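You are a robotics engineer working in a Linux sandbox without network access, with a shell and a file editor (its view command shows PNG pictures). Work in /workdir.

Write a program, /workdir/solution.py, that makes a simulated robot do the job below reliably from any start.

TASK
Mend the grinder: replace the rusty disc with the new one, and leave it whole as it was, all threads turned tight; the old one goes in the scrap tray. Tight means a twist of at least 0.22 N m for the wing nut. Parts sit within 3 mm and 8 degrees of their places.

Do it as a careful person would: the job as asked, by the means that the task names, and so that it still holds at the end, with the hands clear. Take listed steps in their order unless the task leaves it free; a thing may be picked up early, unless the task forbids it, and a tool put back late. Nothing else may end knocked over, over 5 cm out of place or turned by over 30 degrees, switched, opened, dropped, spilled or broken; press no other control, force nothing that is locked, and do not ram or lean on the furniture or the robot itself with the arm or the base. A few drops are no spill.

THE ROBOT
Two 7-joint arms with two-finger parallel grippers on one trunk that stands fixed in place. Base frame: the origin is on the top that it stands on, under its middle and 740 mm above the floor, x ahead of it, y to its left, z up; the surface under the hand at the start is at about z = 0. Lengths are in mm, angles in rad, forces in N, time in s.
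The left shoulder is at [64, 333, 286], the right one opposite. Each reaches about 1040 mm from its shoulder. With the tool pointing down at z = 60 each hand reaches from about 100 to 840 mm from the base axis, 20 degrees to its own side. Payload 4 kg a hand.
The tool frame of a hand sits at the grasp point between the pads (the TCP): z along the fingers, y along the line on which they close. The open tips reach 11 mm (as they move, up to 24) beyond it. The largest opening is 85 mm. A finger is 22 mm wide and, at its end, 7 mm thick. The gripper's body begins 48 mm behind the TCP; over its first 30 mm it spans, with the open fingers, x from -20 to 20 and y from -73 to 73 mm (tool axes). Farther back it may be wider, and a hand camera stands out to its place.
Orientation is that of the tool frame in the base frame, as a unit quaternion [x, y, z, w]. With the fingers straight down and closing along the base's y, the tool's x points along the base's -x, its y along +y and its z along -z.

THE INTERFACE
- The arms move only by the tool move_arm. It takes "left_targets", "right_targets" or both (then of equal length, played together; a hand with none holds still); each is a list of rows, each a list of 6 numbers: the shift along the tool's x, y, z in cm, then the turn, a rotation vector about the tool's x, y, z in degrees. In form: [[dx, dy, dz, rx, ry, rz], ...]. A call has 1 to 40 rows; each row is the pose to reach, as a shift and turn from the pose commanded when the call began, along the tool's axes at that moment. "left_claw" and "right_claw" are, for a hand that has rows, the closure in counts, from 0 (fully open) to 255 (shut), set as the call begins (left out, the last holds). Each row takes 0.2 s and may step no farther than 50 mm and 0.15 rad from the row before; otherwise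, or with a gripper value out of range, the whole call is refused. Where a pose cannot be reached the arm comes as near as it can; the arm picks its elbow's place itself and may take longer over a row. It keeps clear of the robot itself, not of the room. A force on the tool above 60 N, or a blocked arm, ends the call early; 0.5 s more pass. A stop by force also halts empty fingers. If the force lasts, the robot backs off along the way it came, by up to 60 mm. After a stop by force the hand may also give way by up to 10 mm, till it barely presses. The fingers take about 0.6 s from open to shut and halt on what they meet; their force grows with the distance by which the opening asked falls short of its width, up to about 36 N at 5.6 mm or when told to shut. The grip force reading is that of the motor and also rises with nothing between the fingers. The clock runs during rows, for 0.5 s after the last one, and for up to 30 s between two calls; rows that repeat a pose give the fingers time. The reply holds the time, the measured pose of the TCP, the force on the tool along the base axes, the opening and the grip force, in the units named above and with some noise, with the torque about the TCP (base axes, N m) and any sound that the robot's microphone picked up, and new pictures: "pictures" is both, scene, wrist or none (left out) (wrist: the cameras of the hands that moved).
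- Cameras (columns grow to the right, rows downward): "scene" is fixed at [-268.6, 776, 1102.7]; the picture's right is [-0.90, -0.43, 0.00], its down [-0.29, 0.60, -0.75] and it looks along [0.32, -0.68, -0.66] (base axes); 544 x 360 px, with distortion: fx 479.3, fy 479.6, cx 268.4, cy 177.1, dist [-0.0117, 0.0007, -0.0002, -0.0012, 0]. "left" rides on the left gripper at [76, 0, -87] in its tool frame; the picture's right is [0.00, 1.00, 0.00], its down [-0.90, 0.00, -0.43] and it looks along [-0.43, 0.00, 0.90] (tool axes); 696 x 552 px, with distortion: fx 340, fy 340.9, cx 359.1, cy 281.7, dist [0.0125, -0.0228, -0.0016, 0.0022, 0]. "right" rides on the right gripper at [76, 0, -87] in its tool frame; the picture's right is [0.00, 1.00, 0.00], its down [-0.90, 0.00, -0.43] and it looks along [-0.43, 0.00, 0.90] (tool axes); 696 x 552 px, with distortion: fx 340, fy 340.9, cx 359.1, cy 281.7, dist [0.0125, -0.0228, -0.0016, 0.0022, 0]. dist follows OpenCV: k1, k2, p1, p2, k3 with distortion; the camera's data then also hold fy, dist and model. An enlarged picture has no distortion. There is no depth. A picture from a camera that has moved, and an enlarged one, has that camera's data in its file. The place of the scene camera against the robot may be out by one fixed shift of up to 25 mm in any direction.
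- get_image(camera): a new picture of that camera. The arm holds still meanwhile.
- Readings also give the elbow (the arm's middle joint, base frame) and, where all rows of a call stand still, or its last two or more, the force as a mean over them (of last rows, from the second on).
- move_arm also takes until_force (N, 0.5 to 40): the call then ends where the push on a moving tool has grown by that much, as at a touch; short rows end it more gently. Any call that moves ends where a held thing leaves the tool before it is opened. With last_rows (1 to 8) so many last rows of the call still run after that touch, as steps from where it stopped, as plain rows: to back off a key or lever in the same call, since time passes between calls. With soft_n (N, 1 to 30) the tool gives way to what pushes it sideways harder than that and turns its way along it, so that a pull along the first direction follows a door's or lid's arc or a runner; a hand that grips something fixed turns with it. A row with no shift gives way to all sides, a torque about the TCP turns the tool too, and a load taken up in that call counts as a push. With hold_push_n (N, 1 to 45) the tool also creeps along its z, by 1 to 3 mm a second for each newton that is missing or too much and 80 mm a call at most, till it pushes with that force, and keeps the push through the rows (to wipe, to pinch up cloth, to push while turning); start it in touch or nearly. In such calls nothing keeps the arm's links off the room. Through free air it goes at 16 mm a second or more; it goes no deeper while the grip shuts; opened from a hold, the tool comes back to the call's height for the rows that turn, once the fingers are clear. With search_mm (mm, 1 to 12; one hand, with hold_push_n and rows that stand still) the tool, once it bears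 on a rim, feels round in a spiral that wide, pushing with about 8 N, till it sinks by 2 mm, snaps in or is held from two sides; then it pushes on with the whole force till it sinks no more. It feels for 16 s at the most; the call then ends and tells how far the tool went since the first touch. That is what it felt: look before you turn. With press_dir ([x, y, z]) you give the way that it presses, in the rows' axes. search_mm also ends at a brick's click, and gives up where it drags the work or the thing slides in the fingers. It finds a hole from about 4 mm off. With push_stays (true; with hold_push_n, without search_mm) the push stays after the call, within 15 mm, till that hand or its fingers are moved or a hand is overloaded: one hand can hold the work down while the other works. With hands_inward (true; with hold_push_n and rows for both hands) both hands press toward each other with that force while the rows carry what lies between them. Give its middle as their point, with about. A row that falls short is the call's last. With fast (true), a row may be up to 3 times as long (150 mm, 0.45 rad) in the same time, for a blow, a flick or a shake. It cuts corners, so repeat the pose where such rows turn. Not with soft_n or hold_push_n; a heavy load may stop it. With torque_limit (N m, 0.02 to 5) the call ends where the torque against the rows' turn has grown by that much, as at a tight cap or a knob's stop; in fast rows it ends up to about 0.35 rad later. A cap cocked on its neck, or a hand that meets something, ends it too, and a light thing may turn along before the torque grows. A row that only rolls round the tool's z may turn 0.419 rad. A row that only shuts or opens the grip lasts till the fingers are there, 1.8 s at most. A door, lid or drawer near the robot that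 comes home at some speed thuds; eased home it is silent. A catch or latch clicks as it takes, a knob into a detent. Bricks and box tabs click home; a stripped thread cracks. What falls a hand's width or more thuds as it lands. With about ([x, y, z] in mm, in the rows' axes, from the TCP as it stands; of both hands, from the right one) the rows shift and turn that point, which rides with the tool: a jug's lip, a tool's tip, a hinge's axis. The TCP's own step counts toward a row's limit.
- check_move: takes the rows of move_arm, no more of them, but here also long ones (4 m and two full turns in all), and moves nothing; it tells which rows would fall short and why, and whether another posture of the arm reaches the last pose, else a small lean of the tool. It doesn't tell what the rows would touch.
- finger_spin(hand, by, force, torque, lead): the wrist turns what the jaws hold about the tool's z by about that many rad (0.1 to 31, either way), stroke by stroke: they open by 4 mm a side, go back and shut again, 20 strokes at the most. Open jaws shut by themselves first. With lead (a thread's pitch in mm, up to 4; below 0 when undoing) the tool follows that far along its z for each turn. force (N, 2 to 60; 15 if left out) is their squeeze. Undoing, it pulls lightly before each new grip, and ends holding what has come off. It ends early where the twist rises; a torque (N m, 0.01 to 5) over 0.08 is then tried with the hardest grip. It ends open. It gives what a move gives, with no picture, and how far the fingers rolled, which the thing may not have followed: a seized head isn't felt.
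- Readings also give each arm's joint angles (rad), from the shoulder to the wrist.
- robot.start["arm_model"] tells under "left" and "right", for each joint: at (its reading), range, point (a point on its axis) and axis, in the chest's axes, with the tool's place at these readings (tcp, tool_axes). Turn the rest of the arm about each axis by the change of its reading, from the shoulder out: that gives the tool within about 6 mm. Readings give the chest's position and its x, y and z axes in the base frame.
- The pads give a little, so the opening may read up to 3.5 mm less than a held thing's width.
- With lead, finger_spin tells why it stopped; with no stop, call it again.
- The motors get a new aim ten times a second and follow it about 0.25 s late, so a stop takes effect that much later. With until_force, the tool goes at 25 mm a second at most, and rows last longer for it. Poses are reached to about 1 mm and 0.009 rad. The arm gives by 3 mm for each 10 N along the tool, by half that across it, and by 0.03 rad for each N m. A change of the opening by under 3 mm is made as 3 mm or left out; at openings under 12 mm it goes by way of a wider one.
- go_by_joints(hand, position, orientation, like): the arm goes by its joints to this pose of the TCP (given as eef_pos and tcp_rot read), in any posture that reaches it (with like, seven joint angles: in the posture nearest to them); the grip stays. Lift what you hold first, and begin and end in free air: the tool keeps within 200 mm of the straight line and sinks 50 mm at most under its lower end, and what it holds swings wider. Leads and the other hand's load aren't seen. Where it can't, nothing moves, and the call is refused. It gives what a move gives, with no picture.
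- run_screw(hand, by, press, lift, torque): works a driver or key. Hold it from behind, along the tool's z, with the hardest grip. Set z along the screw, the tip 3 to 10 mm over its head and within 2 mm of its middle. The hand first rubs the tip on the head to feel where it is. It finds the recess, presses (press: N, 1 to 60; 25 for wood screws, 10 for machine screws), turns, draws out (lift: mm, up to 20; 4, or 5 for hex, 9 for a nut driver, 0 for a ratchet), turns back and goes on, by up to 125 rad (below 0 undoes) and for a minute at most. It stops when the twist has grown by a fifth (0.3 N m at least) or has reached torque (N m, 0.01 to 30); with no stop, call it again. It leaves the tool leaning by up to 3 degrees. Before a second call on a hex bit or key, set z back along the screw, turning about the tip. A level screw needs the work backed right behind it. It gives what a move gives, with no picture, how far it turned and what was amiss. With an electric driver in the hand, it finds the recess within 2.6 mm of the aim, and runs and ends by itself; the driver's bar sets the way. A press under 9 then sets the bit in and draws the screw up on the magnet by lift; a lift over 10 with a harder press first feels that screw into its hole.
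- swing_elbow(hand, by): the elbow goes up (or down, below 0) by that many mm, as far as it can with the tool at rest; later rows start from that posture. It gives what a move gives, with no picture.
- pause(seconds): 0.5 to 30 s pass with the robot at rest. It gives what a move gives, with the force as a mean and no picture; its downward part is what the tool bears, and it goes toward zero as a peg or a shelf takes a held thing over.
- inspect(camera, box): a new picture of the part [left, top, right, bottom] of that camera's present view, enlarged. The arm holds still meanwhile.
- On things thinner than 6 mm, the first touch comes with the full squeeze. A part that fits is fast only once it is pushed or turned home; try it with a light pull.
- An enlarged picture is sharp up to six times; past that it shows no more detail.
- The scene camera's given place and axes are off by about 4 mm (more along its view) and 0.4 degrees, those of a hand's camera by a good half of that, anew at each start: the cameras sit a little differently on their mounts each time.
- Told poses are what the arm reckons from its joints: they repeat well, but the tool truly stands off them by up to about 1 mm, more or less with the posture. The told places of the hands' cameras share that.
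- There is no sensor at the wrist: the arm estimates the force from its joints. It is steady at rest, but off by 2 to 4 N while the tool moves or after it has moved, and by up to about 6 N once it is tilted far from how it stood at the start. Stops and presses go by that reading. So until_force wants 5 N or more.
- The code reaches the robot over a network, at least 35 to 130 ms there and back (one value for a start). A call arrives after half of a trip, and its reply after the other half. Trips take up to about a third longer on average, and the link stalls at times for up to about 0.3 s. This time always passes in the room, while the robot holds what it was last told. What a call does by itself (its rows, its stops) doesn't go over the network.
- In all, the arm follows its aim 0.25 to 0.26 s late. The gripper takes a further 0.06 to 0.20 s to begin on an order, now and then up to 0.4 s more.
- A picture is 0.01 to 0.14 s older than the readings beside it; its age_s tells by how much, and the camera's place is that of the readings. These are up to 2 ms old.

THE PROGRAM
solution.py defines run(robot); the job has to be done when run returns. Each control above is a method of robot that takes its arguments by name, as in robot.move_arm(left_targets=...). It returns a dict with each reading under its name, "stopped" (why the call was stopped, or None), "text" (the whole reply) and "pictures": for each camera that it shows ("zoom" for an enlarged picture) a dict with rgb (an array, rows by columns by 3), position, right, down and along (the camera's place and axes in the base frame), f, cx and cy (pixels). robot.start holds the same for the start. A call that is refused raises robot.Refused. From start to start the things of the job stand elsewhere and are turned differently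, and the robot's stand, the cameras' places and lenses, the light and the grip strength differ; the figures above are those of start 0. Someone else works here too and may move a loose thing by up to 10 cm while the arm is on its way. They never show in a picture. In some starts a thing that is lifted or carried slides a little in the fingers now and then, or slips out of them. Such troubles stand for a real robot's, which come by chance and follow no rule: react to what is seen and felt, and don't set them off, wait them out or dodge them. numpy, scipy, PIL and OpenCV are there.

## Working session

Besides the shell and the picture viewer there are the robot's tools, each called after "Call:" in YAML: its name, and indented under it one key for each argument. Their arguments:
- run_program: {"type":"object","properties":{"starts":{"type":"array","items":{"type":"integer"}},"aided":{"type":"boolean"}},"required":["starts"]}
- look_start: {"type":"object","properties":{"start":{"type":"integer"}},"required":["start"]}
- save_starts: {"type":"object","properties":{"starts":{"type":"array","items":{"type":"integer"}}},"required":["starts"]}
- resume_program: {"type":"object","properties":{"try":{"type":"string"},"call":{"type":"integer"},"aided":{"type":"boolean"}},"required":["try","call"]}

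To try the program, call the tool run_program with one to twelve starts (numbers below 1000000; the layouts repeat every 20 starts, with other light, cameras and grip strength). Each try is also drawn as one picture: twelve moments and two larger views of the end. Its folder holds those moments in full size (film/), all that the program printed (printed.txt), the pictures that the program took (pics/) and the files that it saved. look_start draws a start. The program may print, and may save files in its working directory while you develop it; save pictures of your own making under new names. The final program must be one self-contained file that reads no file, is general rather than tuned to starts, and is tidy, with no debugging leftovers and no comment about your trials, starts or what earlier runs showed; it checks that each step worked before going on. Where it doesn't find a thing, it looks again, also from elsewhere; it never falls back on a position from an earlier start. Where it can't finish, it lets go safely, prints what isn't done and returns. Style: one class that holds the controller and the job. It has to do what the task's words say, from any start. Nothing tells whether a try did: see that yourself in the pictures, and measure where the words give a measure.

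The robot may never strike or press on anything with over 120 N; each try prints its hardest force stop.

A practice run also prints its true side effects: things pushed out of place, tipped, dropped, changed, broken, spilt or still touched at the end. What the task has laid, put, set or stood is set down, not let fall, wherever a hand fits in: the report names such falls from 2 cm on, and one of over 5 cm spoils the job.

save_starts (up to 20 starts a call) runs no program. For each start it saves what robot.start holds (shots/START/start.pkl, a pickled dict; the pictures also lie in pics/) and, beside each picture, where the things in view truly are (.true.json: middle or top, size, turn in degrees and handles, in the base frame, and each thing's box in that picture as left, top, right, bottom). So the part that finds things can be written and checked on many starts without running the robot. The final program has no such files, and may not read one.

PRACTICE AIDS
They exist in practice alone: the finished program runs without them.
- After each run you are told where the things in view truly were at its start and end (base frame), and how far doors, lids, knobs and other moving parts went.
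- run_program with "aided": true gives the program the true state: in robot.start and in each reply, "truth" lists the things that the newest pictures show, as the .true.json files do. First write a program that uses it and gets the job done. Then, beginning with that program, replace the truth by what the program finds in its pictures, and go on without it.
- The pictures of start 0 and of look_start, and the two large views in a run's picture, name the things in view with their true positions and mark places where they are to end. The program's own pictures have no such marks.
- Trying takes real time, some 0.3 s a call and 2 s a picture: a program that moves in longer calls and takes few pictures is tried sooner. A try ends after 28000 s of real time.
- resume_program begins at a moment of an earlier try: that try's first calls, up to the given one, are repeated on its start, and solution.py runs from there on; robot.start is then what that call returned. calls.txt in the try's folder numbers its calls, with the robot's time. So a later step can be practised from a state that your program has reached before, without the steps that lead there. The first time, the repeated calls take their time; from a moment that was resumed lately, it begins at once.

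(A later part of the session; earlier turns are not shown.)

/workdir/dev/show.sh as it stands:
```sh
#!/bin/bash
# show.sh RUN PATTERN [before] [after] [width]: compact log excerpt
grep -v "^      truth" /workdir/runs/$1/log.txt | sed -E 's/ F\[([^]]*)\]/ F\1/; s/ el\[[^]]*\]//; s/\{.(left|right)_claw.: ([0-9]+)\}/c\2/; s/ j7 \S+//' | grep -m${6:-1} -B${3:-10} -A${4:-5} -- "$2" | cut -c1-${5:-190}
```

```bash
cd /workdir; dev/show.sh 018_start54 "neither hand" 24 0 230 | cut -c1-230; dev/show.sh 018_start63 "blocked" 8 1 420;  dev/show.sh 018_start55 "left the tool" 3 0 200
```

```text
   #97 check right_targets 32 right hand would fall short: row 23, 24, 25, 26, 27, 28, 29, 30 (row 23: the arm would meet the robot's body; short by 1.0 mm and 0.873 rad; another posture of the arm reaches the last pose)
   #98 check right_targets 35 right hand would fall short: row 23, 24, 25, 26, 27, 28, 29 (row 23: the arm would meet the robot's body; short by 1.0 mm and 0.82 rad; another posture of the arm reaches the last pose)
unscrew t212.3 #98 second wing nut
come_to_nut t212.3 #98 second wing nut
   #99 check left_targets 35 left hand would fall short: row 12, 13, 14, 15, 16, 17, 18, 19, 26, 27, 28, 29, 30, 31 (row 12: joint 6, 7 at its end (1 is at the shoulder); short by 6.0 mm and 1.047 rad; another posture of the arm r
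   #100 check left_targets 34 left hand would fall short: row 13, 14, 15, 16, 17, 18, 19, 20, 23, 24, 25, 26, 27, 28, 29 (row 13: joint 6, 7 at its end (1 is at the shoulder); short by 6.0 mm and 1.082 rad; another posture of the 
   #101 check left_targets 37 left hand would fall short: row 12, 13, 14, 15, 16, 17, 18, 19, 29, 30, 31, 32, 33, 34, 35 (row 12: joint 6, 7 at its end (1 is at the shoulder); short by 5.0 mm and 1.047 rad; another posture of the 
   #102 check left_targets 32 left hand would fall short: row 12, 13, 14, 15, 16, 17, 18, 19, 20, 21, 22, 23, 24, 25, 26 (row 12: joint 6, 7 at its end (1 is at the shoulder); short by 8.0 mm and 1.274 rad; another posture of the 
   #103 check left_targets 30 left hand would fall short: row 12, 13, 14, 15, 16, 17, 18, 19, 22, 23, 24, 25, 26, 27, 28 (row 12: joint 6, 7 at its end (1 is at the shoulder); short by 6.0 mm and 1.169 rad; another posture of the 
   #104 check left_targets 28 left hand would fall short: row 12, 13, 14, 15, 16, 17, 18, 19, 20, 21, 22, 23, 24 (row 12: joint 6, 7 at its end (1 is at the shoulder); short by 8.0 mm and 1.449 rad; another posture of the arm reac
   #105 check left_targets 38 left hand would fall short: row 12, 13, 14, 15, 16, 17, 31, 32, 33, 34, 35, 36, 37 (row 12: joint 6, 7 at its end (1 is at the shoulder); short by 4.0 mm and 0.89 rad; another posture of the arm reach
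   #106 check left_targets 33 left hand would fall short: row 12, 13, 14, 15, 16, 17, 18, 19, 27, 28, 29, 30, 31, 32, 33 (row 12: joint 6, 7 at its end (1 is at the shoulder); short by 5.0 mm and 1.1 rad; another posture of the ar
   #107 check left_targets 26 left hand would fall short: row 13, 14, 15, 16, 17, 18, 19, 20 (row 13: joint 6, 7 at its end (1 is at the shoulder); short by 8.0 mm and 1.536 rad; another posture of the arm reaches the last pose)
   #108 check left_targets 35 left hand would fall short: row 12, 13, 14, 15, 16, 17, 31, 32, 33, 34, 35 (row 12: joint 6, 7 at its end (1 is at the shoulder); short by 4.0 mm and 0.925 rad; another posture of the arm reaches the 
   #109 check right_targets 23 right hand would fall short: row 9, 10, 11, 12, 13, 14, 15, 16, 17, 18, 19, 20, 21, 22, 23 (row 9: joint 4 at its end (1 is at the shoulder); short by 41.0 mm and 0.052 rad; no clear posture reaches 
   #110 check right_targets 23 right hand would fall short: row 9, 10, 11, 12, 13, 14, 15, 16, 17, 18, 19, 20, 21, 22, 23 (row 9: joint 4 at its end (1 is at the shoulder); short by 41.0 mm and 0.0 rad; no clear posture reaches th
   #111 check right_targets 23 right hand would fall short: row 9, 10, 11, 12, 13, 14, 15, 16, 17, 18, 19, 20, 21, 22, 23 (row 9: joint 4 at its end (1 is at the shoulder); short by 41.0 mm and 0.087 rad; no clear posture reaches 
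   #112 check right_targets 23 right hand would fall short: row 9, 10, 11, 12, 13, 14, 15, 16, 17, 18, 19, 20, 21, 22, 23 (row 9: joint 4 at its end (1 is at the shoulder); short by 41.0 mm and 0.035 rad; no clear posture reaches 
   #113 check right_targets 39 right hand would fall short: row 16, 17, 18, 19, 20, 21, 22, 23, 24, 25, 26, 27, 28, 29, 30, 31, 32, 33, 34, 35, 36, 37, 38, 39 (row 16: joint 4 at its end (1 is at the shoulder); short by 14.0 mm an
   #114 check right_targets 39 right hand would fall short: row 16, 17, 18, 19, 20, 21, 22, 23, 24, 25, 26, 27, 28, 29, 30, 31, 32, 33, 34, 35, 36, 37, 38, 39 (row 16: joint 4 at its end (1 is at the shoulder); short by 14.0 mm an
   #115 check right_targets 23 right hand would fall short: row 9, 10, 11, 12, 13, 14, 15, 16, 17, 18, 19, 20, 21, 22, 23 (row 9: joint 4 at its end (1 is at the shoulder); short by 41.0 mm and 0.122 rad; no clear posture reaches 
   #116 check right_targets 39 right hand would fall short: row 16, 17, 18, 19, 20, 21, 22, 23, 24, 25, 26, 27, 28, 29, 30, 31, 32, 33, 34, 35, 36, 37, 38, 39 (row 16: joint 4 at its end (1 is at the shoulder); short by 14.0 mm an
   #117 check right_targets 39 right hand would fall short: row 16, 17, 18, 19, 20, 21, 22, 23, 24, 25, 26, 27, 28, 29, 30, 31, 32, 33, 34, 35, 36, 37, 38, 39 (row 16: joint 4 at its end (1 is at the shoulder); short by 14.0 mm an
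   #118 check right_targets 39 right hand would fall short: row 16, 17, 18, 19, 20, 21, 22, 23, 24, 25, 26, 27, 28, 29, 30, 31, 32, 33, 34, 35, 36, 37, 38, 39 (row 16: joint 4 at its end (1 is at the shoulder); short by 14.0 mm an
!! come_to_nut: neither hand can turn the second wing nut
      held at True (410.0 326.7 176.3 | r0.3 p-0.5 y-38.1) grasp (-0.1 0.1 -26.1 | r0.1 p-0.5 y-22.3)
   #157 t370.7 l 40  (342.9 281.3 255.9 | r0.1 p-0.0 y48.0) F1.4, 0.3, 2.1 Tz-0.07 o15.7 
   #158 t372.8 l 8  (334.3 275.5 207.6 | r0.0 p0.5 y8.9) F1.2, 0.5, -0.5 Tz0.01 o15.7 
   #159 t374.6 l 5 c184 (334.3 275.5 207.7 | r0.0 p0.5 y8.9) F1.2, 0.4, -0.2 Tz-0.01 o24.0 
withdraw t374.6 #159
   #160 t375.5 l 1 c141 (334.3 275.5 207.7 | r0.0 p0.5 y8.9) F1.1, 0.4, -0.2 Tz0.0 o38.1 
   #161 t380.8 l 24 {'until_force': 22} (334.5 275.5 267.6 | r0.0 p0.2 y8.9) F0.4, 0.6, 0.0 Tz-0.04 o38.1 
   #163 t383.8 l 12 c0 (356.2 168.2 267.9 | r-2.5 p0.9 y89.6) F-10.9, 8.3, -2.4 Tz-0.46 o85.1 
   #166 t385.8 l 13 c0 (392.0 201.0 268.1 | r-6.9 p2.3 y119.7) F-1.9, -1.7, -1.1 Tz-0.07 o85.1 stops so far: 1 / stopped in row 7 (right hand): the arm was blocked (hand on the other arm); the commanded pose is now the measured one
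Traceback (most recent call last):
```

View /workdir/runs/018_start63/film.png

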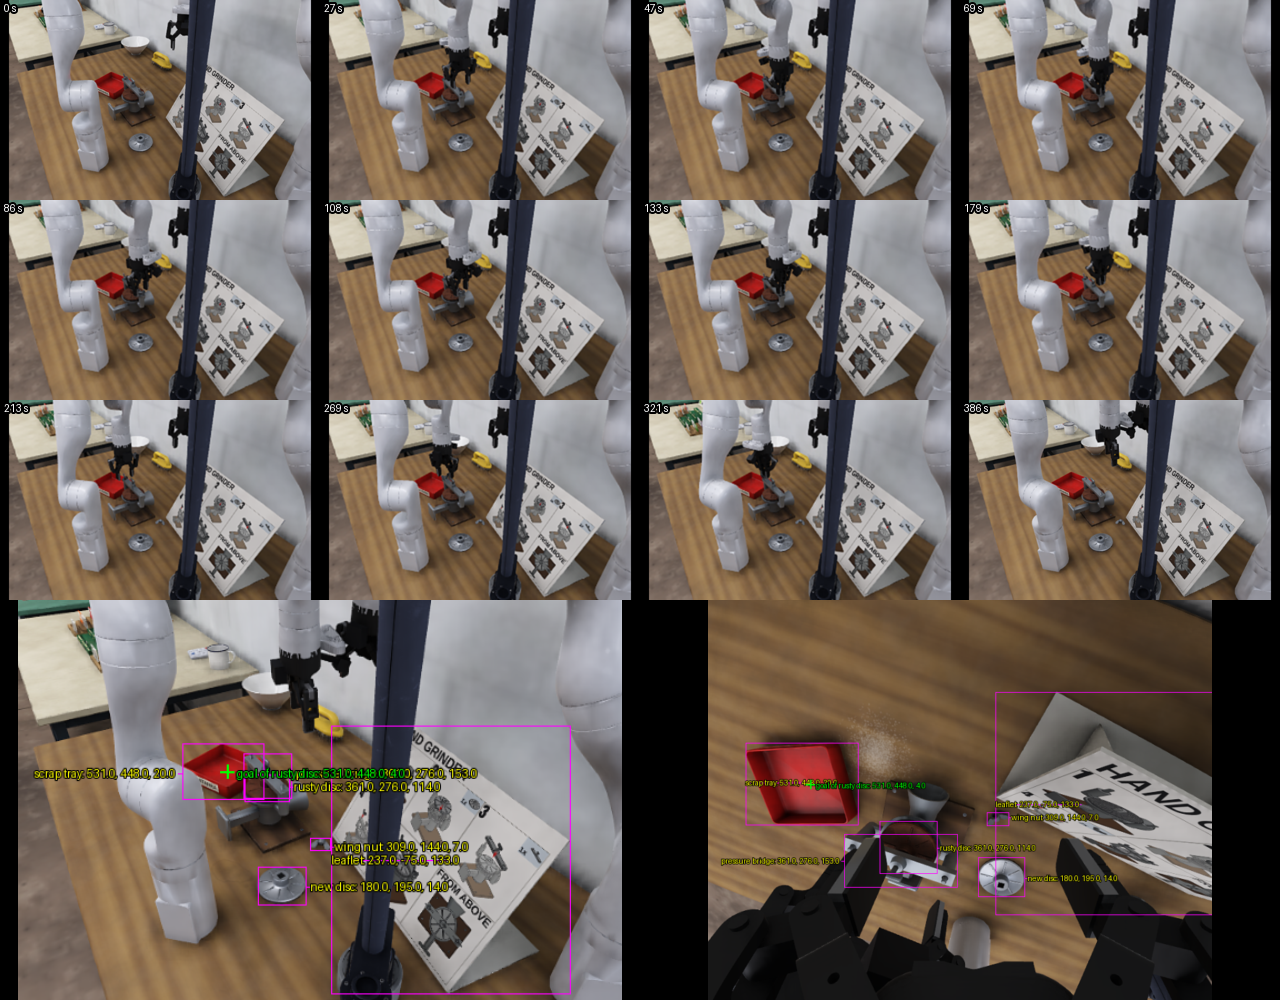

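```bash
cd /workdir && wc -l src/*.py && cat src/a_head.py src/b_models.py
```

```text
  173 src/a_head.py
  110 src/b_models.py
  384 src/c_motion.py
  144 src/d_vision.py
  333 src/e_find.py
  500 src/f_job.py
 1644 total
"""Mend the hand grinder: swap its rusty disc for the new one and build it up again.

Lengths are in mm and angles in degrees. A pose is a 4 x 4 matrix in the base frame.
A part's frame lies in the middle of its foot, with z up and x along its length.
A hand's frame lies at the TCP, with z toward the wrist and x the way that its camera looks.
"""
import contextlib
import functools

import cv2
import numpy as np
from scipy import ndimage
from scipy.spatial import ConvexHull
from scipy.spatial.transform import Rotation


# ---------------------------------------------------------------- geometry

def pose_at(x=0.0, y=0.0, z=0.0, yaw=0.0, roll=0.0, pitch=0.0):
    pose = np.eye(4)
    pose[:3, :3] = Rotation.from_euler("xyz", [roll, pitch, yaw], degrees=True).as_matrix()
    pose[:3, 3] = x, y, z
    return pose


def moved(pose, points):
    return np.asarray(points, float) @ pose[:3, :3].T + pose[:3, 3]


def shifted(pose, x=0.0, y=0.0, z=0.0):
    return pose_at(x, y, z) @ pose


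def yaw_of(pose):
    return float(np.degrees(np.arctan2(pose[1, 0], pose[0, 0])))


def tilt_of(pose):
    return float(np.degrees(np.arccos(np.clip(pose[2, 2], -1, 1))))


def wrapped(angle, period=360.0):
    return (angle + period / 2) % period - period / 2


def levelled(pose):
    """The upright pose at the same place and heading."""
    return pose_at(*pose[:3, 3], yaw_of(pose))


def backed(pose, by):
    return pose @ pose_at(z=by)


def swung(pose, centre, angle):
    """The pose turned about the upright through this point."""
    return pose_at(*centre[:2], yaw=angle) @ shifted(pose, -centre[0], -centre[1])


def bearing(start, end):
    return float(np.degrees(np.arctan2(end[1] - start[1], end[0] - start[0])))


def apart(one, other):
    """Level distance between two poses."""
    return float(np.linalg.norm(one[:2, 3] - other[:2, 3]))


def angle_between(one, other):
    return float(np.degrees(Rotation.from_matrix(one[:3, :3].T @ other[:3, :3]).magnitude()))


def glide(start, end, step=45.0):
    """Poses along the straight way from start to end, spaced as the arm's rows need them."""
    turn = Rotation.from_matrix(start[:3, :3].T @ end[:3, :3]).as_rotvec()
    shift = end[:3, 3] - start[:3, 3]
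    count = int(max(1, np.ceil(np.linalg.norm(shift) / step), np.ceil(np.linalg.norm(turn) / 0.14)))
    poses = []
    for share in np.arange(1, count + 1) / count:
        pose = shifted(start, *shift * share)
        pose[:3, :3] = start[:3, :3] @ Rotation.from_rotvec(turn * share).as_matrix()
        poses.append(pose)
    return poses


def ring(radius, z, x=0.0, y=0.0, sides=32):
    a = np.arange(sides) * 2 * np.pi / sides
    return np.c_[x + radius * np.cos(a), y + radius * np.sin(a), np.full(sides, float(z))]


def square(side, z):
    return np.array([[1, 1, 0], [-1, 1, 0], [-1, -1, 0], [1, -1, 0]]) * side / 2 + [0, 0, z]


def turned(profile, x=0.0, y=0.0, sides=32):
    """Corners of a body of revolution from its (radius, z) profile."""
    return np.vstack([ring(r, z, x, y, sides) for r, z in profile])


def block(xs, ys, zs):
    return np.array([[x, y, z] for x in xs for y in ys for z in zs], float)


def make_shape(bodies, loops=(), lines=(), spacing=1.5):
    """Edge model of a part: convex bodies, rims of holes on upward faces and plain lines."""
    edges, planes = [], []
    for corners in bodies:
        hull = ConvexHull(corners)
        planes.append(np.unique(np.round(hull.equations, 6), axis=0))
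        normals = hull.equations[:, :3]
        for face, neighbours in enumerate(hull.neighbors):
            for k, other in enumerate(neighbours):
                if other > face and normals[face] @ normals[other] < 0.9999:
                    a, b = corners[np.delete(hull.simplices[face], k)]
                    edges.append((a, b, normals[face], normals[other],
                                  normals[face] @ normals[other] < 0.8, 1.0))
    up = np.array([0.0, 0.0, 1.0])
    for loop in loops:
        edges += [(a, b, up, up, True, 2.0) for a, b in zip(loop, np.roll(loop, -1, axis=0))]
    edges += [(np.array(a, float), np.array(b, float), 0 * up, 0 * up, True, 1.0) for a, b in lines]
    samples = []
    for a, b, one, other, sharp, weight in edges:
        length = np.linalg.norm(b - a)
        count = max(1, round(length / spacing))
        for k in range(count):
            samples.append([*(a + (b - a) * (k + 0.5) / count), *(b - a) / length, *one, *other,
                            sharp, weight * length / count])
    samples = np.array(samples)
    return {"bodies": list(bodies), "planes": planes, "points": samples[:, :3],
            "tangents": samples[:, 3:6], "one": samples[:, 6:9], "other": samples[:, 9:12],
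            "sharp": samples[:, 12] > 0, "weights": samples[:, 13]}


def lowest(shape, pose):
    return float(moved(pose, np.vstack(shape["bodies"]))[:, 2].min())


def grounded(shape, pose):
    """The pose raised or lowered till the shape just rests on the bench."""
    return shifted(pose, z=-lowest(shape, pose))


def gap_between(shape, pose, things, enough=30.0):
    """Least distance from a shape to the (shape, pose) things; below 0 where they overlap."""
    least = enough
    for other, place in things:
        relative = np.linalg.inv(place) @ pose
        for edges, solid, motion in ((shape, other, relative), (other, shape, np.linalg.inv(relative))):
            points = moved(motion, edges["points"])
            for body, planes in zip(solid["bodies"], solid["planes"]):
                margin = max(least, 0)
                near = np.all((points > body.min(axis=0) - margin) & (points < body.max(axis=0) + margin), axis=1)
                if near.any():
                    least = min(least, (points[near] @ planes[:, :3].T + planes[:, 3]).max(axis=1).min())
    return float(least)


def union(*things):
    """One shape made of several (shape, pose) things."""
    whole = {key: [] for key in things[0][0]}
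    for shape, pose in things:
        turn = pose[:3, :3].T
        whole["bodies"] += [moved(pose, body) for body in shape["bodies"]]
        whole["planes"] += [planes @ np.linalg.inv(pose) for planes in shape["planes"]]
        whole["points"].append(moved(pose, shape["points"]))
        for key in ("tangents", "one", "other"):
            whole[key].append(shape[key] @ turn)
        for key in ("sharp", "weights"):
            whole[key].append(shape[key])
    return {key: value if key in ("bodies", "planes") else np.concatenate(value)
            for key, value in whole.items()}


# ---------------------------------------------------------------- the parts

STUD_X = 72.0
STUD_TOP = 151.0
SHAFT_TOP = 122.2
DISC_Z = 100.0
BRIDGE_Z = 130.0
NUT_Z = 141.0
PITCH = 1.25
NUT_WIDTH = 16.3
NUT_GRIP = 26.0
TRAY_FLOOR = 4.0
FLIP = np.diag([-1.0, 1.0, -1.0, 1.0])


def nut_shape():
    wing = [(6.2, 3.0), (8.5, 1.0), (18.9, 10.5), (20.9, 13.9), (20.2, 19.4), (18.2, 21.5),
            (11.0, 20.5), (6.2, 10.0)]
    wings = [np.array([[s * x, y, z] for x, z in wing for y in (-1.8, 1.8)]) for s in (1, -1)]
    return make_shape([turned([(8.4, 0), (7.9, 10.1)])] + wings, [ring(4.4, 10.1)], spacing=1.0)


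def bridge_shape():
    bar = block((-86, 86), (-12, 12), (0, 11))
    boss = turned([(11.5, 11), (10, 22)])
    stem = turned([(3.9, 22), (3.9, 36)], sides=16)
    handle = np.vstack([block((-16, 16), (-1.5, 1.5), (35.7, 44.3)),
                        block((-14.3, 14.3), (-3.2, 3.2), (35.7, 44.3)),
                        block((-14.3, 14.3), (-1.5, 1.5), (34, 46))])
    return make_shape([bar, boss, stem, handle], [ring(4.8, 11, s * STUD_X) for s in (1, -1)])


def disc_shape():
    plate = turned([(47.5, 0.5), (47.5, 7.5), (15, 13.4)], sides=64)
    return make_shape([plate, turned([(15, 13.4), (15, 28)], sides=48)], [square(12.9, 28)])


def frame_shape():
    """The grinder without its disc, bridge and nuts."""
    bodies = [turned([(48, 93), (48, DISC_Z)], sides=64), turned([(53, 93.2), (53, 93.4)], sides=64),
              np.vstack([square(11.8, DISC_Z), square(11.8, 119.2), square(8.5, SHAFT_TOP)])]
    for x in (STUD_X, -STUD_X):
        bodies.append(turned([(11, 80.5), (11, BRIDGE_Z)], x))
        bodies.append(turned([(3.9, BRIDGE_Z), (3.9, STUD_TOP - 1.4), (3, STUD_TOP)], x, sides=24))
    return make_shape(bodies)


def stand_shape():
    """What carries the grinder's frame: the column, with the funnel on one side and the leg on the other."""
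    funnel = moved(pose_at(z=49, roll=-90), turned([(18, 25), (36, 83)]))
    return make_shape([turned([(28, 10), (28, 85)]), turned([(53, 85), (53, 93)]), funnel,
                       block((-STUD_X, STUD_X), (-10, 10), (81, 92)), block((-14, 14), (-103, -25), (38, 60)),
                       block((-27, 27), (-113, -103), (20, 79))], spacing=3.0)


def slab_shape(x, y, top):
    return make_shape([block((-x, x), (-y, y), (top - 10, top))], spacing=x / 25)


def tray_shape():
    walls = [block((s * 82, s * 85), (-70, 70), (0, 40)) for s in (1, -1)]
    walls += [block((-80, 80), (s * 72, s * 75), (0, 40)) for s in (1, -1)]
    return make_shape(walls, spacing=4.0)


def pad_shape(inner=42.5, face=(44.0, 49.0), root=-26.5, tip=11.0, lip=(10.0, 8.9)):
    """Straight edges of the fully open finger pads, in the tool frame."""
    lines = []
    for s in (1, -1):
        lines += [((11, s * face[0], root + 1), (11, s * face[0], tip - 6)),
                  ((11, s * face[1], root + 1), (11, s * face[1], tip - 6)),
                  ((11, s * (face[0] + 0.7), root), (11, s * (face[1] - 0.7), root)),
                  ((-11, s * inner, root + 4), (-11, s * inner, tip - 7)),
                  ((-5, s * inner, tip), (5, s * inner, tip)),
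                  ((lip[0], s * (inner + 1.5), lip[1]), (lip[0], s * (face[1] - 0.7), lip[1]))]
    return make_shape([], lines=lines, spacing=0.8)


def tip_reach(opening):
    """How far the finger tips stand beyond the TCP at this opening."""
    return 24.35 - 57.15 + np.sqrt(57.15 ** 2 - (opening / 2 - 5.8) ** 2)


def opening_for(width):
    """How far the fingers open to pass a thing of this width."""
    return max(AJAR, round(width + 22))


def gripper_bodies(opening):
    """Convex hulls of the fingers and what they hang on, in the tool frame."""
    half, tip = opening / 2, tip_reach(opening)
    bodies = [block((-22, 22), (-40, 40), (-97, -48))]
    for s in (1, -1):
        pad = np.vstack([block((-11, 11), (s * half, s * (half + 7.5)), (tip - 38, tip - 4)),
                         block((-7, 7), (s * half, s * (half + 7.5)), (tip,))])
        back = block((-8, 8), (s * (half + 7), s * (half + 14)), (tip - 38, tip - 8))
        link = np.vstack([block((-15, 15), (s * (half + 2), s * (half + 20)), (tip - 48, tip - 35)),
                          block((-20, 20), (s * 6, s * 45), (-95, -62)),
                          block((-14, 14), (s * (half + 34),), (tip - 55,)),
                          block((-14, 14), (s * (half * 0.4 + 57),), (-88,))])
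        bodies += [pad, back, link]
    return bodies


@functools.cache
def hand_shape(opening):
    """The gripper with its camera and the wrist, in the hand's frame."""
    bodies = [turned([(41, -97), (48, -350)], sides=12), block((-57, -35), (-18, 18), (-122, -84)),
              block((35, 95), (-14, 14), (-120, -83)), block((35, 78), (-45, 45), (-168, -130))]
    return make_shape([moved(FLIP, body) for body in bodies + gripper_bodies(opening)], spacing=6.0)
```

```bash
cd /workdir && cat src/c_motion.py
```

```text
def make_holds(z, width, depth, yaws, leans):
    """Ways to hold a part with the finger tips that far past the point at height z of its axis.

    Each has the hand's pose in the part's frame and the opening that holds the part. Only a
    straight one, with the hand right behind the part, serves to fit it.
    """
    return [{"pose": backed(pose_at(z=z, yaw=yaw, pitch=lean), tip_reach(width) - depth), "point": (0, 0, z),
             "width": width, "straight": lean == 0 and 0 in yaws} for yaw in yaws for lean in leans]


def make_part(name, shape, marks, period, radius, seat=None, holds=(), rolls=(0,), peek=(0, 0, 0)):
    """What is known of a thing.

    marks: a colour with points that a picture shows in it, and the same for its surroundings;
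    period: the turn after which it looks the same; seat: its place on the grinder; rolls: how it
    can come to rest; peek: where the hand waits, from the seat, to see past it.
    """
    rests = [grounded(shape, pose_at(roll=roll)) for roll in rolls]
    rests = [shifted(rest, y=-moved(rest, marks[0][1])[:, 1].mean()) for rest in rests]
    return {"name": name, "kind": name.split()[-1], "shape": shape, "marks": marks, "period": period,
            "radius": radius, "seat": seat, "holds": holds, "rests": rests, "peek": peek,
            "pose": None, "mounted": False, "lost": False, "grasp": None}


def make_nut(name, x):
    marks = [("metal", np.vstack([ring(5.5, 8, sides=8), block((-17, -12, 12, 17), (0,), (12, 18))])),
             ("plain", np.vstack([block((-20, -8, 8, 20), (-19, 19), (5,)),
                                  block((-32, 32), (-6, 6), (10,))]))]
    holds = (make_holds(7, NUT_WIDTH, 5.1, (0, 180), (0, -20, 20, -40, 40))
             + make_holds(15, 41.8, 8, (90, 270), range(-180, 180, 10)))
    return make_part(name, nut_shape(), marks, 180, 21, pose_at(x, 0, NUT_Z), holds, (0, 118), (20, 0, 25))


def make_bridge():
    marks = [("metal", block(np.linspace(-80, 80, 11), (-7, 0, 7), (6,))),
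             ("plain", np.vstack([block((-80, -55, -30, 30, 55, 80), (-22, 22), (5,)),
                                  block((-96, 96), (-8, 0, 8), (5,))]))]
    holds = (make_holds(40, 7.7, 14.5, (0, 180), (0, -20, 20))
             + make_holds(40, 32, 10, (90, 270), range(-120, 121, 10)))
    return make_part("bridge", bridge_shape(), marks, 180, 87, pose_at(z=BRIDGE_Z), holds, (0, 90), (0, 30, 38))


def make_disc(name, colour):
    marks = [(colour, np.vstack([ring(24, 11, sides=8), ring(41, 7, sides=16)])),
             ("plain", ring(57, 4, sides=24))]
    holds = make_holds(24, 29.7, 8.4, range(0, 360, 30), (0, -20, 20))
    return make_part(name, disc_shape(), marks, 90, 48, pose_at(z=DISC_Z), holds, peek=(55, 0, 65))


def make_tray():
    def border(x, y, z):
        return np.vstack([block(np.linspace(-x, x, 5), (-y, y), (z,)),
                          block((-x, x), np.linspace(-y, y, 5)[1:-1], (z,))])

    marks = [("red", border(74, 64, 35)), ("not red", border(100, 90, 25))]
    return make_part("scrap tray", tray_shape(), marks, 180, 113)


def make_grinder():
    """The whole grinder as it stands at the start."""
    shape = union((frame_shape(), np.eye(4)), (disc_shape(), pose_at(z=DISC_Z)),
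                  (bridge_shape(), pose_at(z=BRIDGE_Z)))
    marks = [("rust", block((-22, -8, 8, 22), (-36, -27, 27, 36), (110,))),
             ("metal", block(np.linspace(-80, 80, 11), (-6, 6), (138,)))]
    return {**make_part("grinder", shape, marks, 180, 125), "rests": [np.eye(4)]}


# ---------------------------------------------------------------- the robot

HANDS = ("left", "right")
OPEN, AJAR, SHUT = 85, 55, 0
HOVER = 85.0
CELL = 10.0
LAYERS = np.arange(5.0, 290.0, 20.0)
CORNER = np.array([-400.0, -900.0])
CELLS = (135, 180)
ON_A_PLANE = (3, 3, 0.3, 0.1, 0.1, 8)
ANYHOW = (3, 3, 3, 6, 6, 8)


class GrinderMender:
    """Controller of the two arms, their eyes and the job."""

    def __init__(self, robot):
        self.robot = robot
        self.state = robot.start
        self.aim = {hand: self.hand_pose(hand) for hand in HANDS}
        self.base, self.sense = {}, {}
        for hand in HANDS:
            model = robot.start["arm_model"][hand]
            self.base[hand] = np.add(model["point"][0], robot.start["chest position"])[:2]
            self.sense[hand] = np.sign(model["axis"][6][2])
        self.posts = [np.zeros(2), *self.base.values()]
        self.mount, self.correction, self.wood = {}, {}, {}
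        cells = np.stack(np.meshgrid(*map(np.arange, CELLS), indexing="ij"), axis=-1)
        self.ground = CORNER + CELL * cells
        self.seen = np.zeros((*CELLS, len(LAYERS)), bool)
        self.free = np.zeros_like(self.seen)
        self.clutter = self.covered = self.margins = None
        self.shunned = []

        self.frame, self.stand = frame_shape(), stand_shape()
        self.trunk = make_shape([turned([(50, 0), (50, 300)], *post, 16) for post in self.posts], spacing=6.0)
        self.bench, self.plate = slab_shape(3000, 3000, 0), slab_shape(84, 61, 10)
        self.tray_floor = slab_shape(85, 75, TRAY_FLOOR)
        self.grinder, self.tray, self.bridge = make_grinder(), make_tray(), make_bridge()
        self.rusty, self.new = make_disc("rusty disc", "rust"), make_disc("new disc", "metal")
        self.nuts = [make_nut("first wing nut", STUD_X), make_nut("second wing nut", -STUD_X)]
        self.parts = [*self.nuts, self.bridge, self.rusty, self.new]
        for part in (*self.nuts, self.bridge, self.rusty):
            part["mounted"] = True
        self.hand = None
        self.held = None

    # ------------------------------------------------------------ readings

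    def hand_pose(self, hand=None):
        hand = hand or self.hand
        tool = pose_at(*self.state[f"{hand}_eef_pos"])
        tool[:3, :3] = Rotation.from_quat(self.state[f"{hand}_tcp_rot"]).as_matrix()
        return tool @ FLIP

    def held_pose(self):
        return self.hand_pose() @ self.held["grasp"]

    def opening(self, hand=None):
        return self.state[f"{hand or self.hand}_opening"]

    def twist(self, hand, pose=None):
        """How far the wrist is rolled from the middle of its range, now or at that pose."""
        if pose is None:
            return self.sense[hand] * np.degrees(self.state[f"{hand}_joint angles"][6])
        return wrapped(yaw_of(pose) - bearing(self.base[hand], pose[:2, 3]) - 180)

    def twisted(self, hand, point, twist):
        """The upright hand pose at this point that rolls the wrist so far."""
        return pose_at(*point, yaw=bearing(self.base[hand], point) + 180 + twist)

    # ------------------------------------------------------------ what is in the way

    def seat_of(self, part):
        return self.grinder["pose"] @ part["seat"]

    def floors(self):
        """What things can lie on, as (shape, pose), from the lowest up."""
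        floors = [(self.bench, np.eye(4)), (self.tray_floor, self.tray["pose"]), (self.plate, self.grinder["pose"])]
        return [floor for floor in floors if floor[1] is not None]

    def floor_level(self, points):
        levels = np.zeros(len(points))
        for shape, pose in self.floors():
            size = shape["bodies"][0].max(axis=0)
            levels[np.all(np.abs(moved(np.linalg.inv(pose), points)[:, :2]) < size[:2], axis=1)] = size[2]
        return levels

    def metalwork(self, but=None):
        """The grinder and its parts where they are known to be, as (shape, pose)."""
        things = [(part["shape"], part["pose"]) for part in self.parts
                  if part is not but and part is not self.held and not part["lost"]]
        things += [(self.frame, self.grinder["pose"]), (self.stand, self.grinder["pose"])]
        return [thing for thing in things if thing[1] is not None and but is not self.grinder]

    def obstacles(self, but=None):
        known = self.tray is not but and self.tray["pose"] is not None
        return self.metalwork(but) + [(self.tray["shape"], self.tray["pose"])] * known

    @staticmethod
    def cells_of(points):
        cells = np.round((np.asarray(points)[..., :2] - CORNER) / CELL).astype(np.int32)
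        return np.clip(cells, 0, np.array(CELLS, np.int32) - 1)

    def on_map(self, values, points):
        cells = self.cells_of(points)
        return values[cells[..., 0], cells[..., 1]]

    def highest(self, heights, points, radius):
        """The map's greatest height within this distance of each point."""
        around = np.vstack([[0, 0, 0], *(ring(r, 0, sides=int(r / 1.5)) for r in np.arange(radius, 5, -10))])
        return self.on_map(heights, np.asarray(points)[..., None, :2] + around[:, :2]).max(axis=-1)

    def skyline(self):
        """The map of heights with the known things drawn in."""
        heights = np.minimum(self.clutter, LAYERS[-1])
        for shape, pose in self.obstacles():
            for body in shape["bodies"]:
                corners = moved(pose, body)
                outline = cv2.convexHull(self.cells_of(corners)[:, ::-1].copy())
                heights = np.maximum(heights, cv2.fillConvexPoly(np.zeros(CELLS), outline, corners[:, 2].max()))
        return heights

    def safe_levels(self, hand, points):
        """How high the TCP has to be over these points to pass."""
        heights, reach, hang = self.skyline(), 55, 25
        if any(part["lost"] for part in self.parts):
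            heights[np.linalg.norm(self.ground - self.grinder["pose"][:2, 3], axis=2) < 130] = 215
        if self.held and hand == self.hand:
            reach = max(reach, self.held["radius"] + 15)
            hang = max(hang, -lowest(self.held["shape"], self.held["grasp"]))
        return np.maximum(self.highest(heights, points, reach) + hang + 15, self.highest(heights, points, 120) - 25)

    def room(self, shape, poses, but=None):
        """How far a shape keeps from all but the floors at these poses, up to 30 mm."""
        things = self.obstacles(but) + [(self.trunk, np.eye(4))]
        least = 30.0
        for pose in poses:
            points = moved(pose, shape["points"])
            clutter = self.on_map(self.clutter, points)
            least = np.min((points[:, 2] - clutter)[clutter > 0], initial=least)
            least = gap_between(shape, pose, things, least)
            if least < 0:
                break
        return least

    def crowding(self, pose):
        """How far the hand's camera or knuckles would reach into anything at this pose."""
        points = moved(pose, np.vstack([block((-120, -95, -70), (-40, 0, 40), (60,)),
                                        block((-25, 25), (-85, 85), (40,))]))
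        posts = np.linalg.norm(np.array(self.posts) - points[1, :2], axis=1).min()
        return np.clip(np.max(self.on_map(self.clutter, points) - points[:, 2]), 0, 150) + max(0.0, 130 - posts)

    # ------------------------------------------------------------ moving

    def rows(self, hand, poses):
        back = FLIP @ np.linalg.inv(self.aim[hand])
        steps = [back @ pose @ FLIP for pose in poses]
        return {f"{hand}_targets": [
            np.r_[step[:3, 3] / 10, Rotation.from_matrix(step[:3, :3]).as_rotvec(degrees=True)].tolist()
            for step in steps]}

    def play(self, poses, opening=None, hand=None, **options):
        """Take a hand through these poses. Returns why it stopped short, or None."""
        hand = hand or self.hand
        if opening is not None:
            options[f"{hand}_claw"] = round(255 * (1 - opening / OPEN))
        for first in range(0, len(poses), 40):
            chunk = poses[first:first + 40]
            self.state = self.robot.move_arm(**self.rows(hand, chunk), **options)
            self.aim[hand] = chunk[-1]
            stop = self.state["stopped"] or ("out of reach" in self.state["text"] and "out of reach")
            if stop or "hold_push_n" in options:
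                self.aim[hand] = self.hand_pose(hand)
            if self.held and self.opening() < 1.5:
                raise RuntimeError(f"the {self.lose()['name']} slipped out of the fingers")
            if stop:
                return stop
        return None

    def lose(self):
        """Note that the held part is no longer in the hand and has to be looked for."""
        part = self.held
        part["pose"], part["lost"], self.held = self.held_pose(), True, None
        return part

    def follow(self, poses, opening=None, hand=None):
        stop = self.play(poses, opening, hand)
        if stop:
            raise RuntimeError(f"the arm did not get through ({stop})")

    def go(self, pose, opening=None, step=45.0):
        self.follow(glide(self.aim[self.hand], pose, step), opening)

    def rise(self, by, step=20.0):
        self.go(shifted(self.aim[self.hand], z=by), step=step)

    def back_off(self, by, step=20.0):
        self.go(backed(self.aim[self.hand], by), step=step)

    def grip(self, opening):
        self.follow([self.aim[self.hand]], opening)

    def settle(self, pose, opening=None):
        """Go to a pose and correct what the readings show to be left over at the finger tips."""
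        self.go(pose, opening, step=25.0)
        for _ in range(3):
            miss = moved(pose, [0, 0, -25]) - moved(self.hand_pose(), [0, 0, -25])
            if np.linalg.norm(miss * [1, 1, 0.4]) < 0.55 or np.linalg.norm(miss) > 4:
                break
            self.go(shifted(self.aim[self.hand], *0.7 * miss))

    def feel(self, pose, force):
        """Go gently toward a pose till something bears on the hand. Returns how far it stays short."""
        aim = self.aim[self.hand]
        self.play(glide(aim, pose, max(2.0, np.linalg.norm(pose[:3, 3] - aim[:3, 3]) / 24)), until_force=force)
        return float(np.linalg.norm(pose[:3, 3] - self.hand_pose()[:3, 3]))

    def lower(self, depth, force):
        return self.feel(shifted(self.aim[self.hand], z=-depth), force)

    def rolled(self, start, angle):
        """Poses that roll the hand about its own axis."""
        count = max(1, int(np.ceil(abs(angle) / 10.01)))
        return [start @ pose_at(yaw=angle * k / count) for k in range(1, count + 1)]

    def track(self, start, end, count=2):
        """A level way between two points that bends round the trunk and the arms' bases."""
        points = np.linspace(start, end, max(count, int(np.linalg.norm(end - start) // 28) + 2))
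        for post in self.posts:
            keep = min(230.0, np.linalg.norm(start - post), np.linalg.norm(end - post))
            away = points - post
            distance = np.linalg.norm(away, axis=1, keepdims=True) + 1e-6
            points = post + away * np.maximum(1, keep / distance)
        return points

    def route(self, hand, goal):
        """Poses that take a hand to the goal, upright and no higher than the way calls for."""
        start = self.aim[hand]
        if np.linalg.norm(goal[:3, 3] - start[:3, 3]) < 10 and angle_between(start, goal) < 16:
            return glide(start, goal)
        sweep = wrapped(bearing(self.base[hand], goal[:2, 3]) - bearing(self.base[hand], start[:2, 3]))
        twist = self.twist(hand) if tilt_of(start) < 10 else self.twist(hand, start)
        turn = self.twist(hand, goal) - twist + sweep
        turn += wrapped(yaw_of(goal) - yaw_of(start) - turn)
        track = self.track(start[:2, 3], goal[:2, 3], int(abs(turn) / 7.9) + 2)
        levels = np.maximum(self.safe_levels(hand, track), min(start[2, 3], goal[2, 3]))
        levels[[0, -1]] = np.maximum(levels[[0, -1]], [start[2, 3], goal[2, 3]])
        heights = np.max(levels - 1.2 * np.linalg.norm(track[:, None] - track, axis=2), axis=1)
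        marks = [start, shifted(start, z=heights[0] - start[2, 3])]
        marks += [pose_at(*point, z, yaw_of(start) + turn * share)
                  for point, z, share in zip(track, heights, np.linspace(0, 1, len(track)))]
        marks += [shifted(goal, z=heights[-1] - goal[2, 3]), goal]
        poses = [start]
        for mark in marks:
            if np.linalg.norm(mark[:3, 3] - poses[-1][:3, 3]) > 1 or angle_between(mark, poses[-1]) > 2:
                poses += glide(poses[-1], mark)
        return poses[1:] + [goal]

    def travel(self, goal, opening=None, hand=None):
        self.follow(self.route(hand or self.hand, goal), opening, hand)

    def reachable(self, hand, poses):
        picked = poses[::-1][::len(poses) // 40 + 1][::-1]
        try:
            return "every row is in reach" in self.robot.check_move(**self.rows(hand, picked))["text"]
        except self.robot.Refused:
            return False

    def choose(self, hand, options, limit=14):
        """The cheapest of the (cost, poses, ...) options whose poses the hand can go through."""
        def cost(option):
            twist = self.twist(hand, option[1][0])
            return (option[0] + 0.1 * abs(twist - self.twist(hand)) + 0.1 * abs(twist)
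                    + 3 * max(0, abs(twist) - 145) + 3 * max(map(self.crowding, option[1][::3])))

        for option in sorted(options, key=cost)[:limit]:
            self.make_room(hand, option[1])
            if self.reachable(hand, self.route(hand, option[1][0]) + option[1][1:]):
                return option
        return None

    def make_room(self, hand, poses):
        """Move the other hand up and away from where this one is going to work."""
        idle = HANDS[1 - HANDS.index(hand)]
        shares = np.linspace(0.4, 1, 5)[:, None]
        base, now = self.base[idle], self.aim[idle][:2, 3]
        places = [backed(pose, by)[:2, 3] for pose in (self.aim[hand], poses[0], poses[-1]) for by in (0, 310)]
        work = np.vstack([self.base[hand] + shares * (place - self.base[hand]) for place in places])

        def room(point):
            arm = base + shares * (point - base)
            return min(320.0, np.linalg.norm(arm[:, None] - work, axis=2).min())

        options = []
        for radius in (150, 230, 320):
            for point in base + ring(radius, 0, sides=24)[:, :2]:
                if room(point) > room(now) + 35 and np.linalg.norm(point) > 200 and abs(bearing(base, point)) < 140:
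                    walls = self.highest(self.clutter, self.track(now, point), 115) > LAYERS[-1]
                    if not walls[np.argmin(walls):].any():
                        pose = self.twisted(idle, (*point, 480), np.clip(self.twist(idle), -150, 150))
                        options.append((0.15 * np.linalg.norm(point - now) - room(point), pose))
        for _, pose in sorted(options, key=lambda option: option[0])[:8]:
            if self.reachable(idle, self.route(idle, pose)):
                return self.travel(pose, hand=idle)

    def hands_for(self, places):
        """The hands, that one first which lies best for these places."""
        def strain(hand):
            reach = np.linalg.norm(np.array(places) - self.base[hand], axis=1)
            awkward = np.maximum(0, reach - 560) + 4 * np.maximum(0, 225 - reach)
            return np.max(0.2 * reach + awkward) - 60 * (hand == self.hand)

        return [self.hand] if self.held else sorted(HANDS, key=strain)
```

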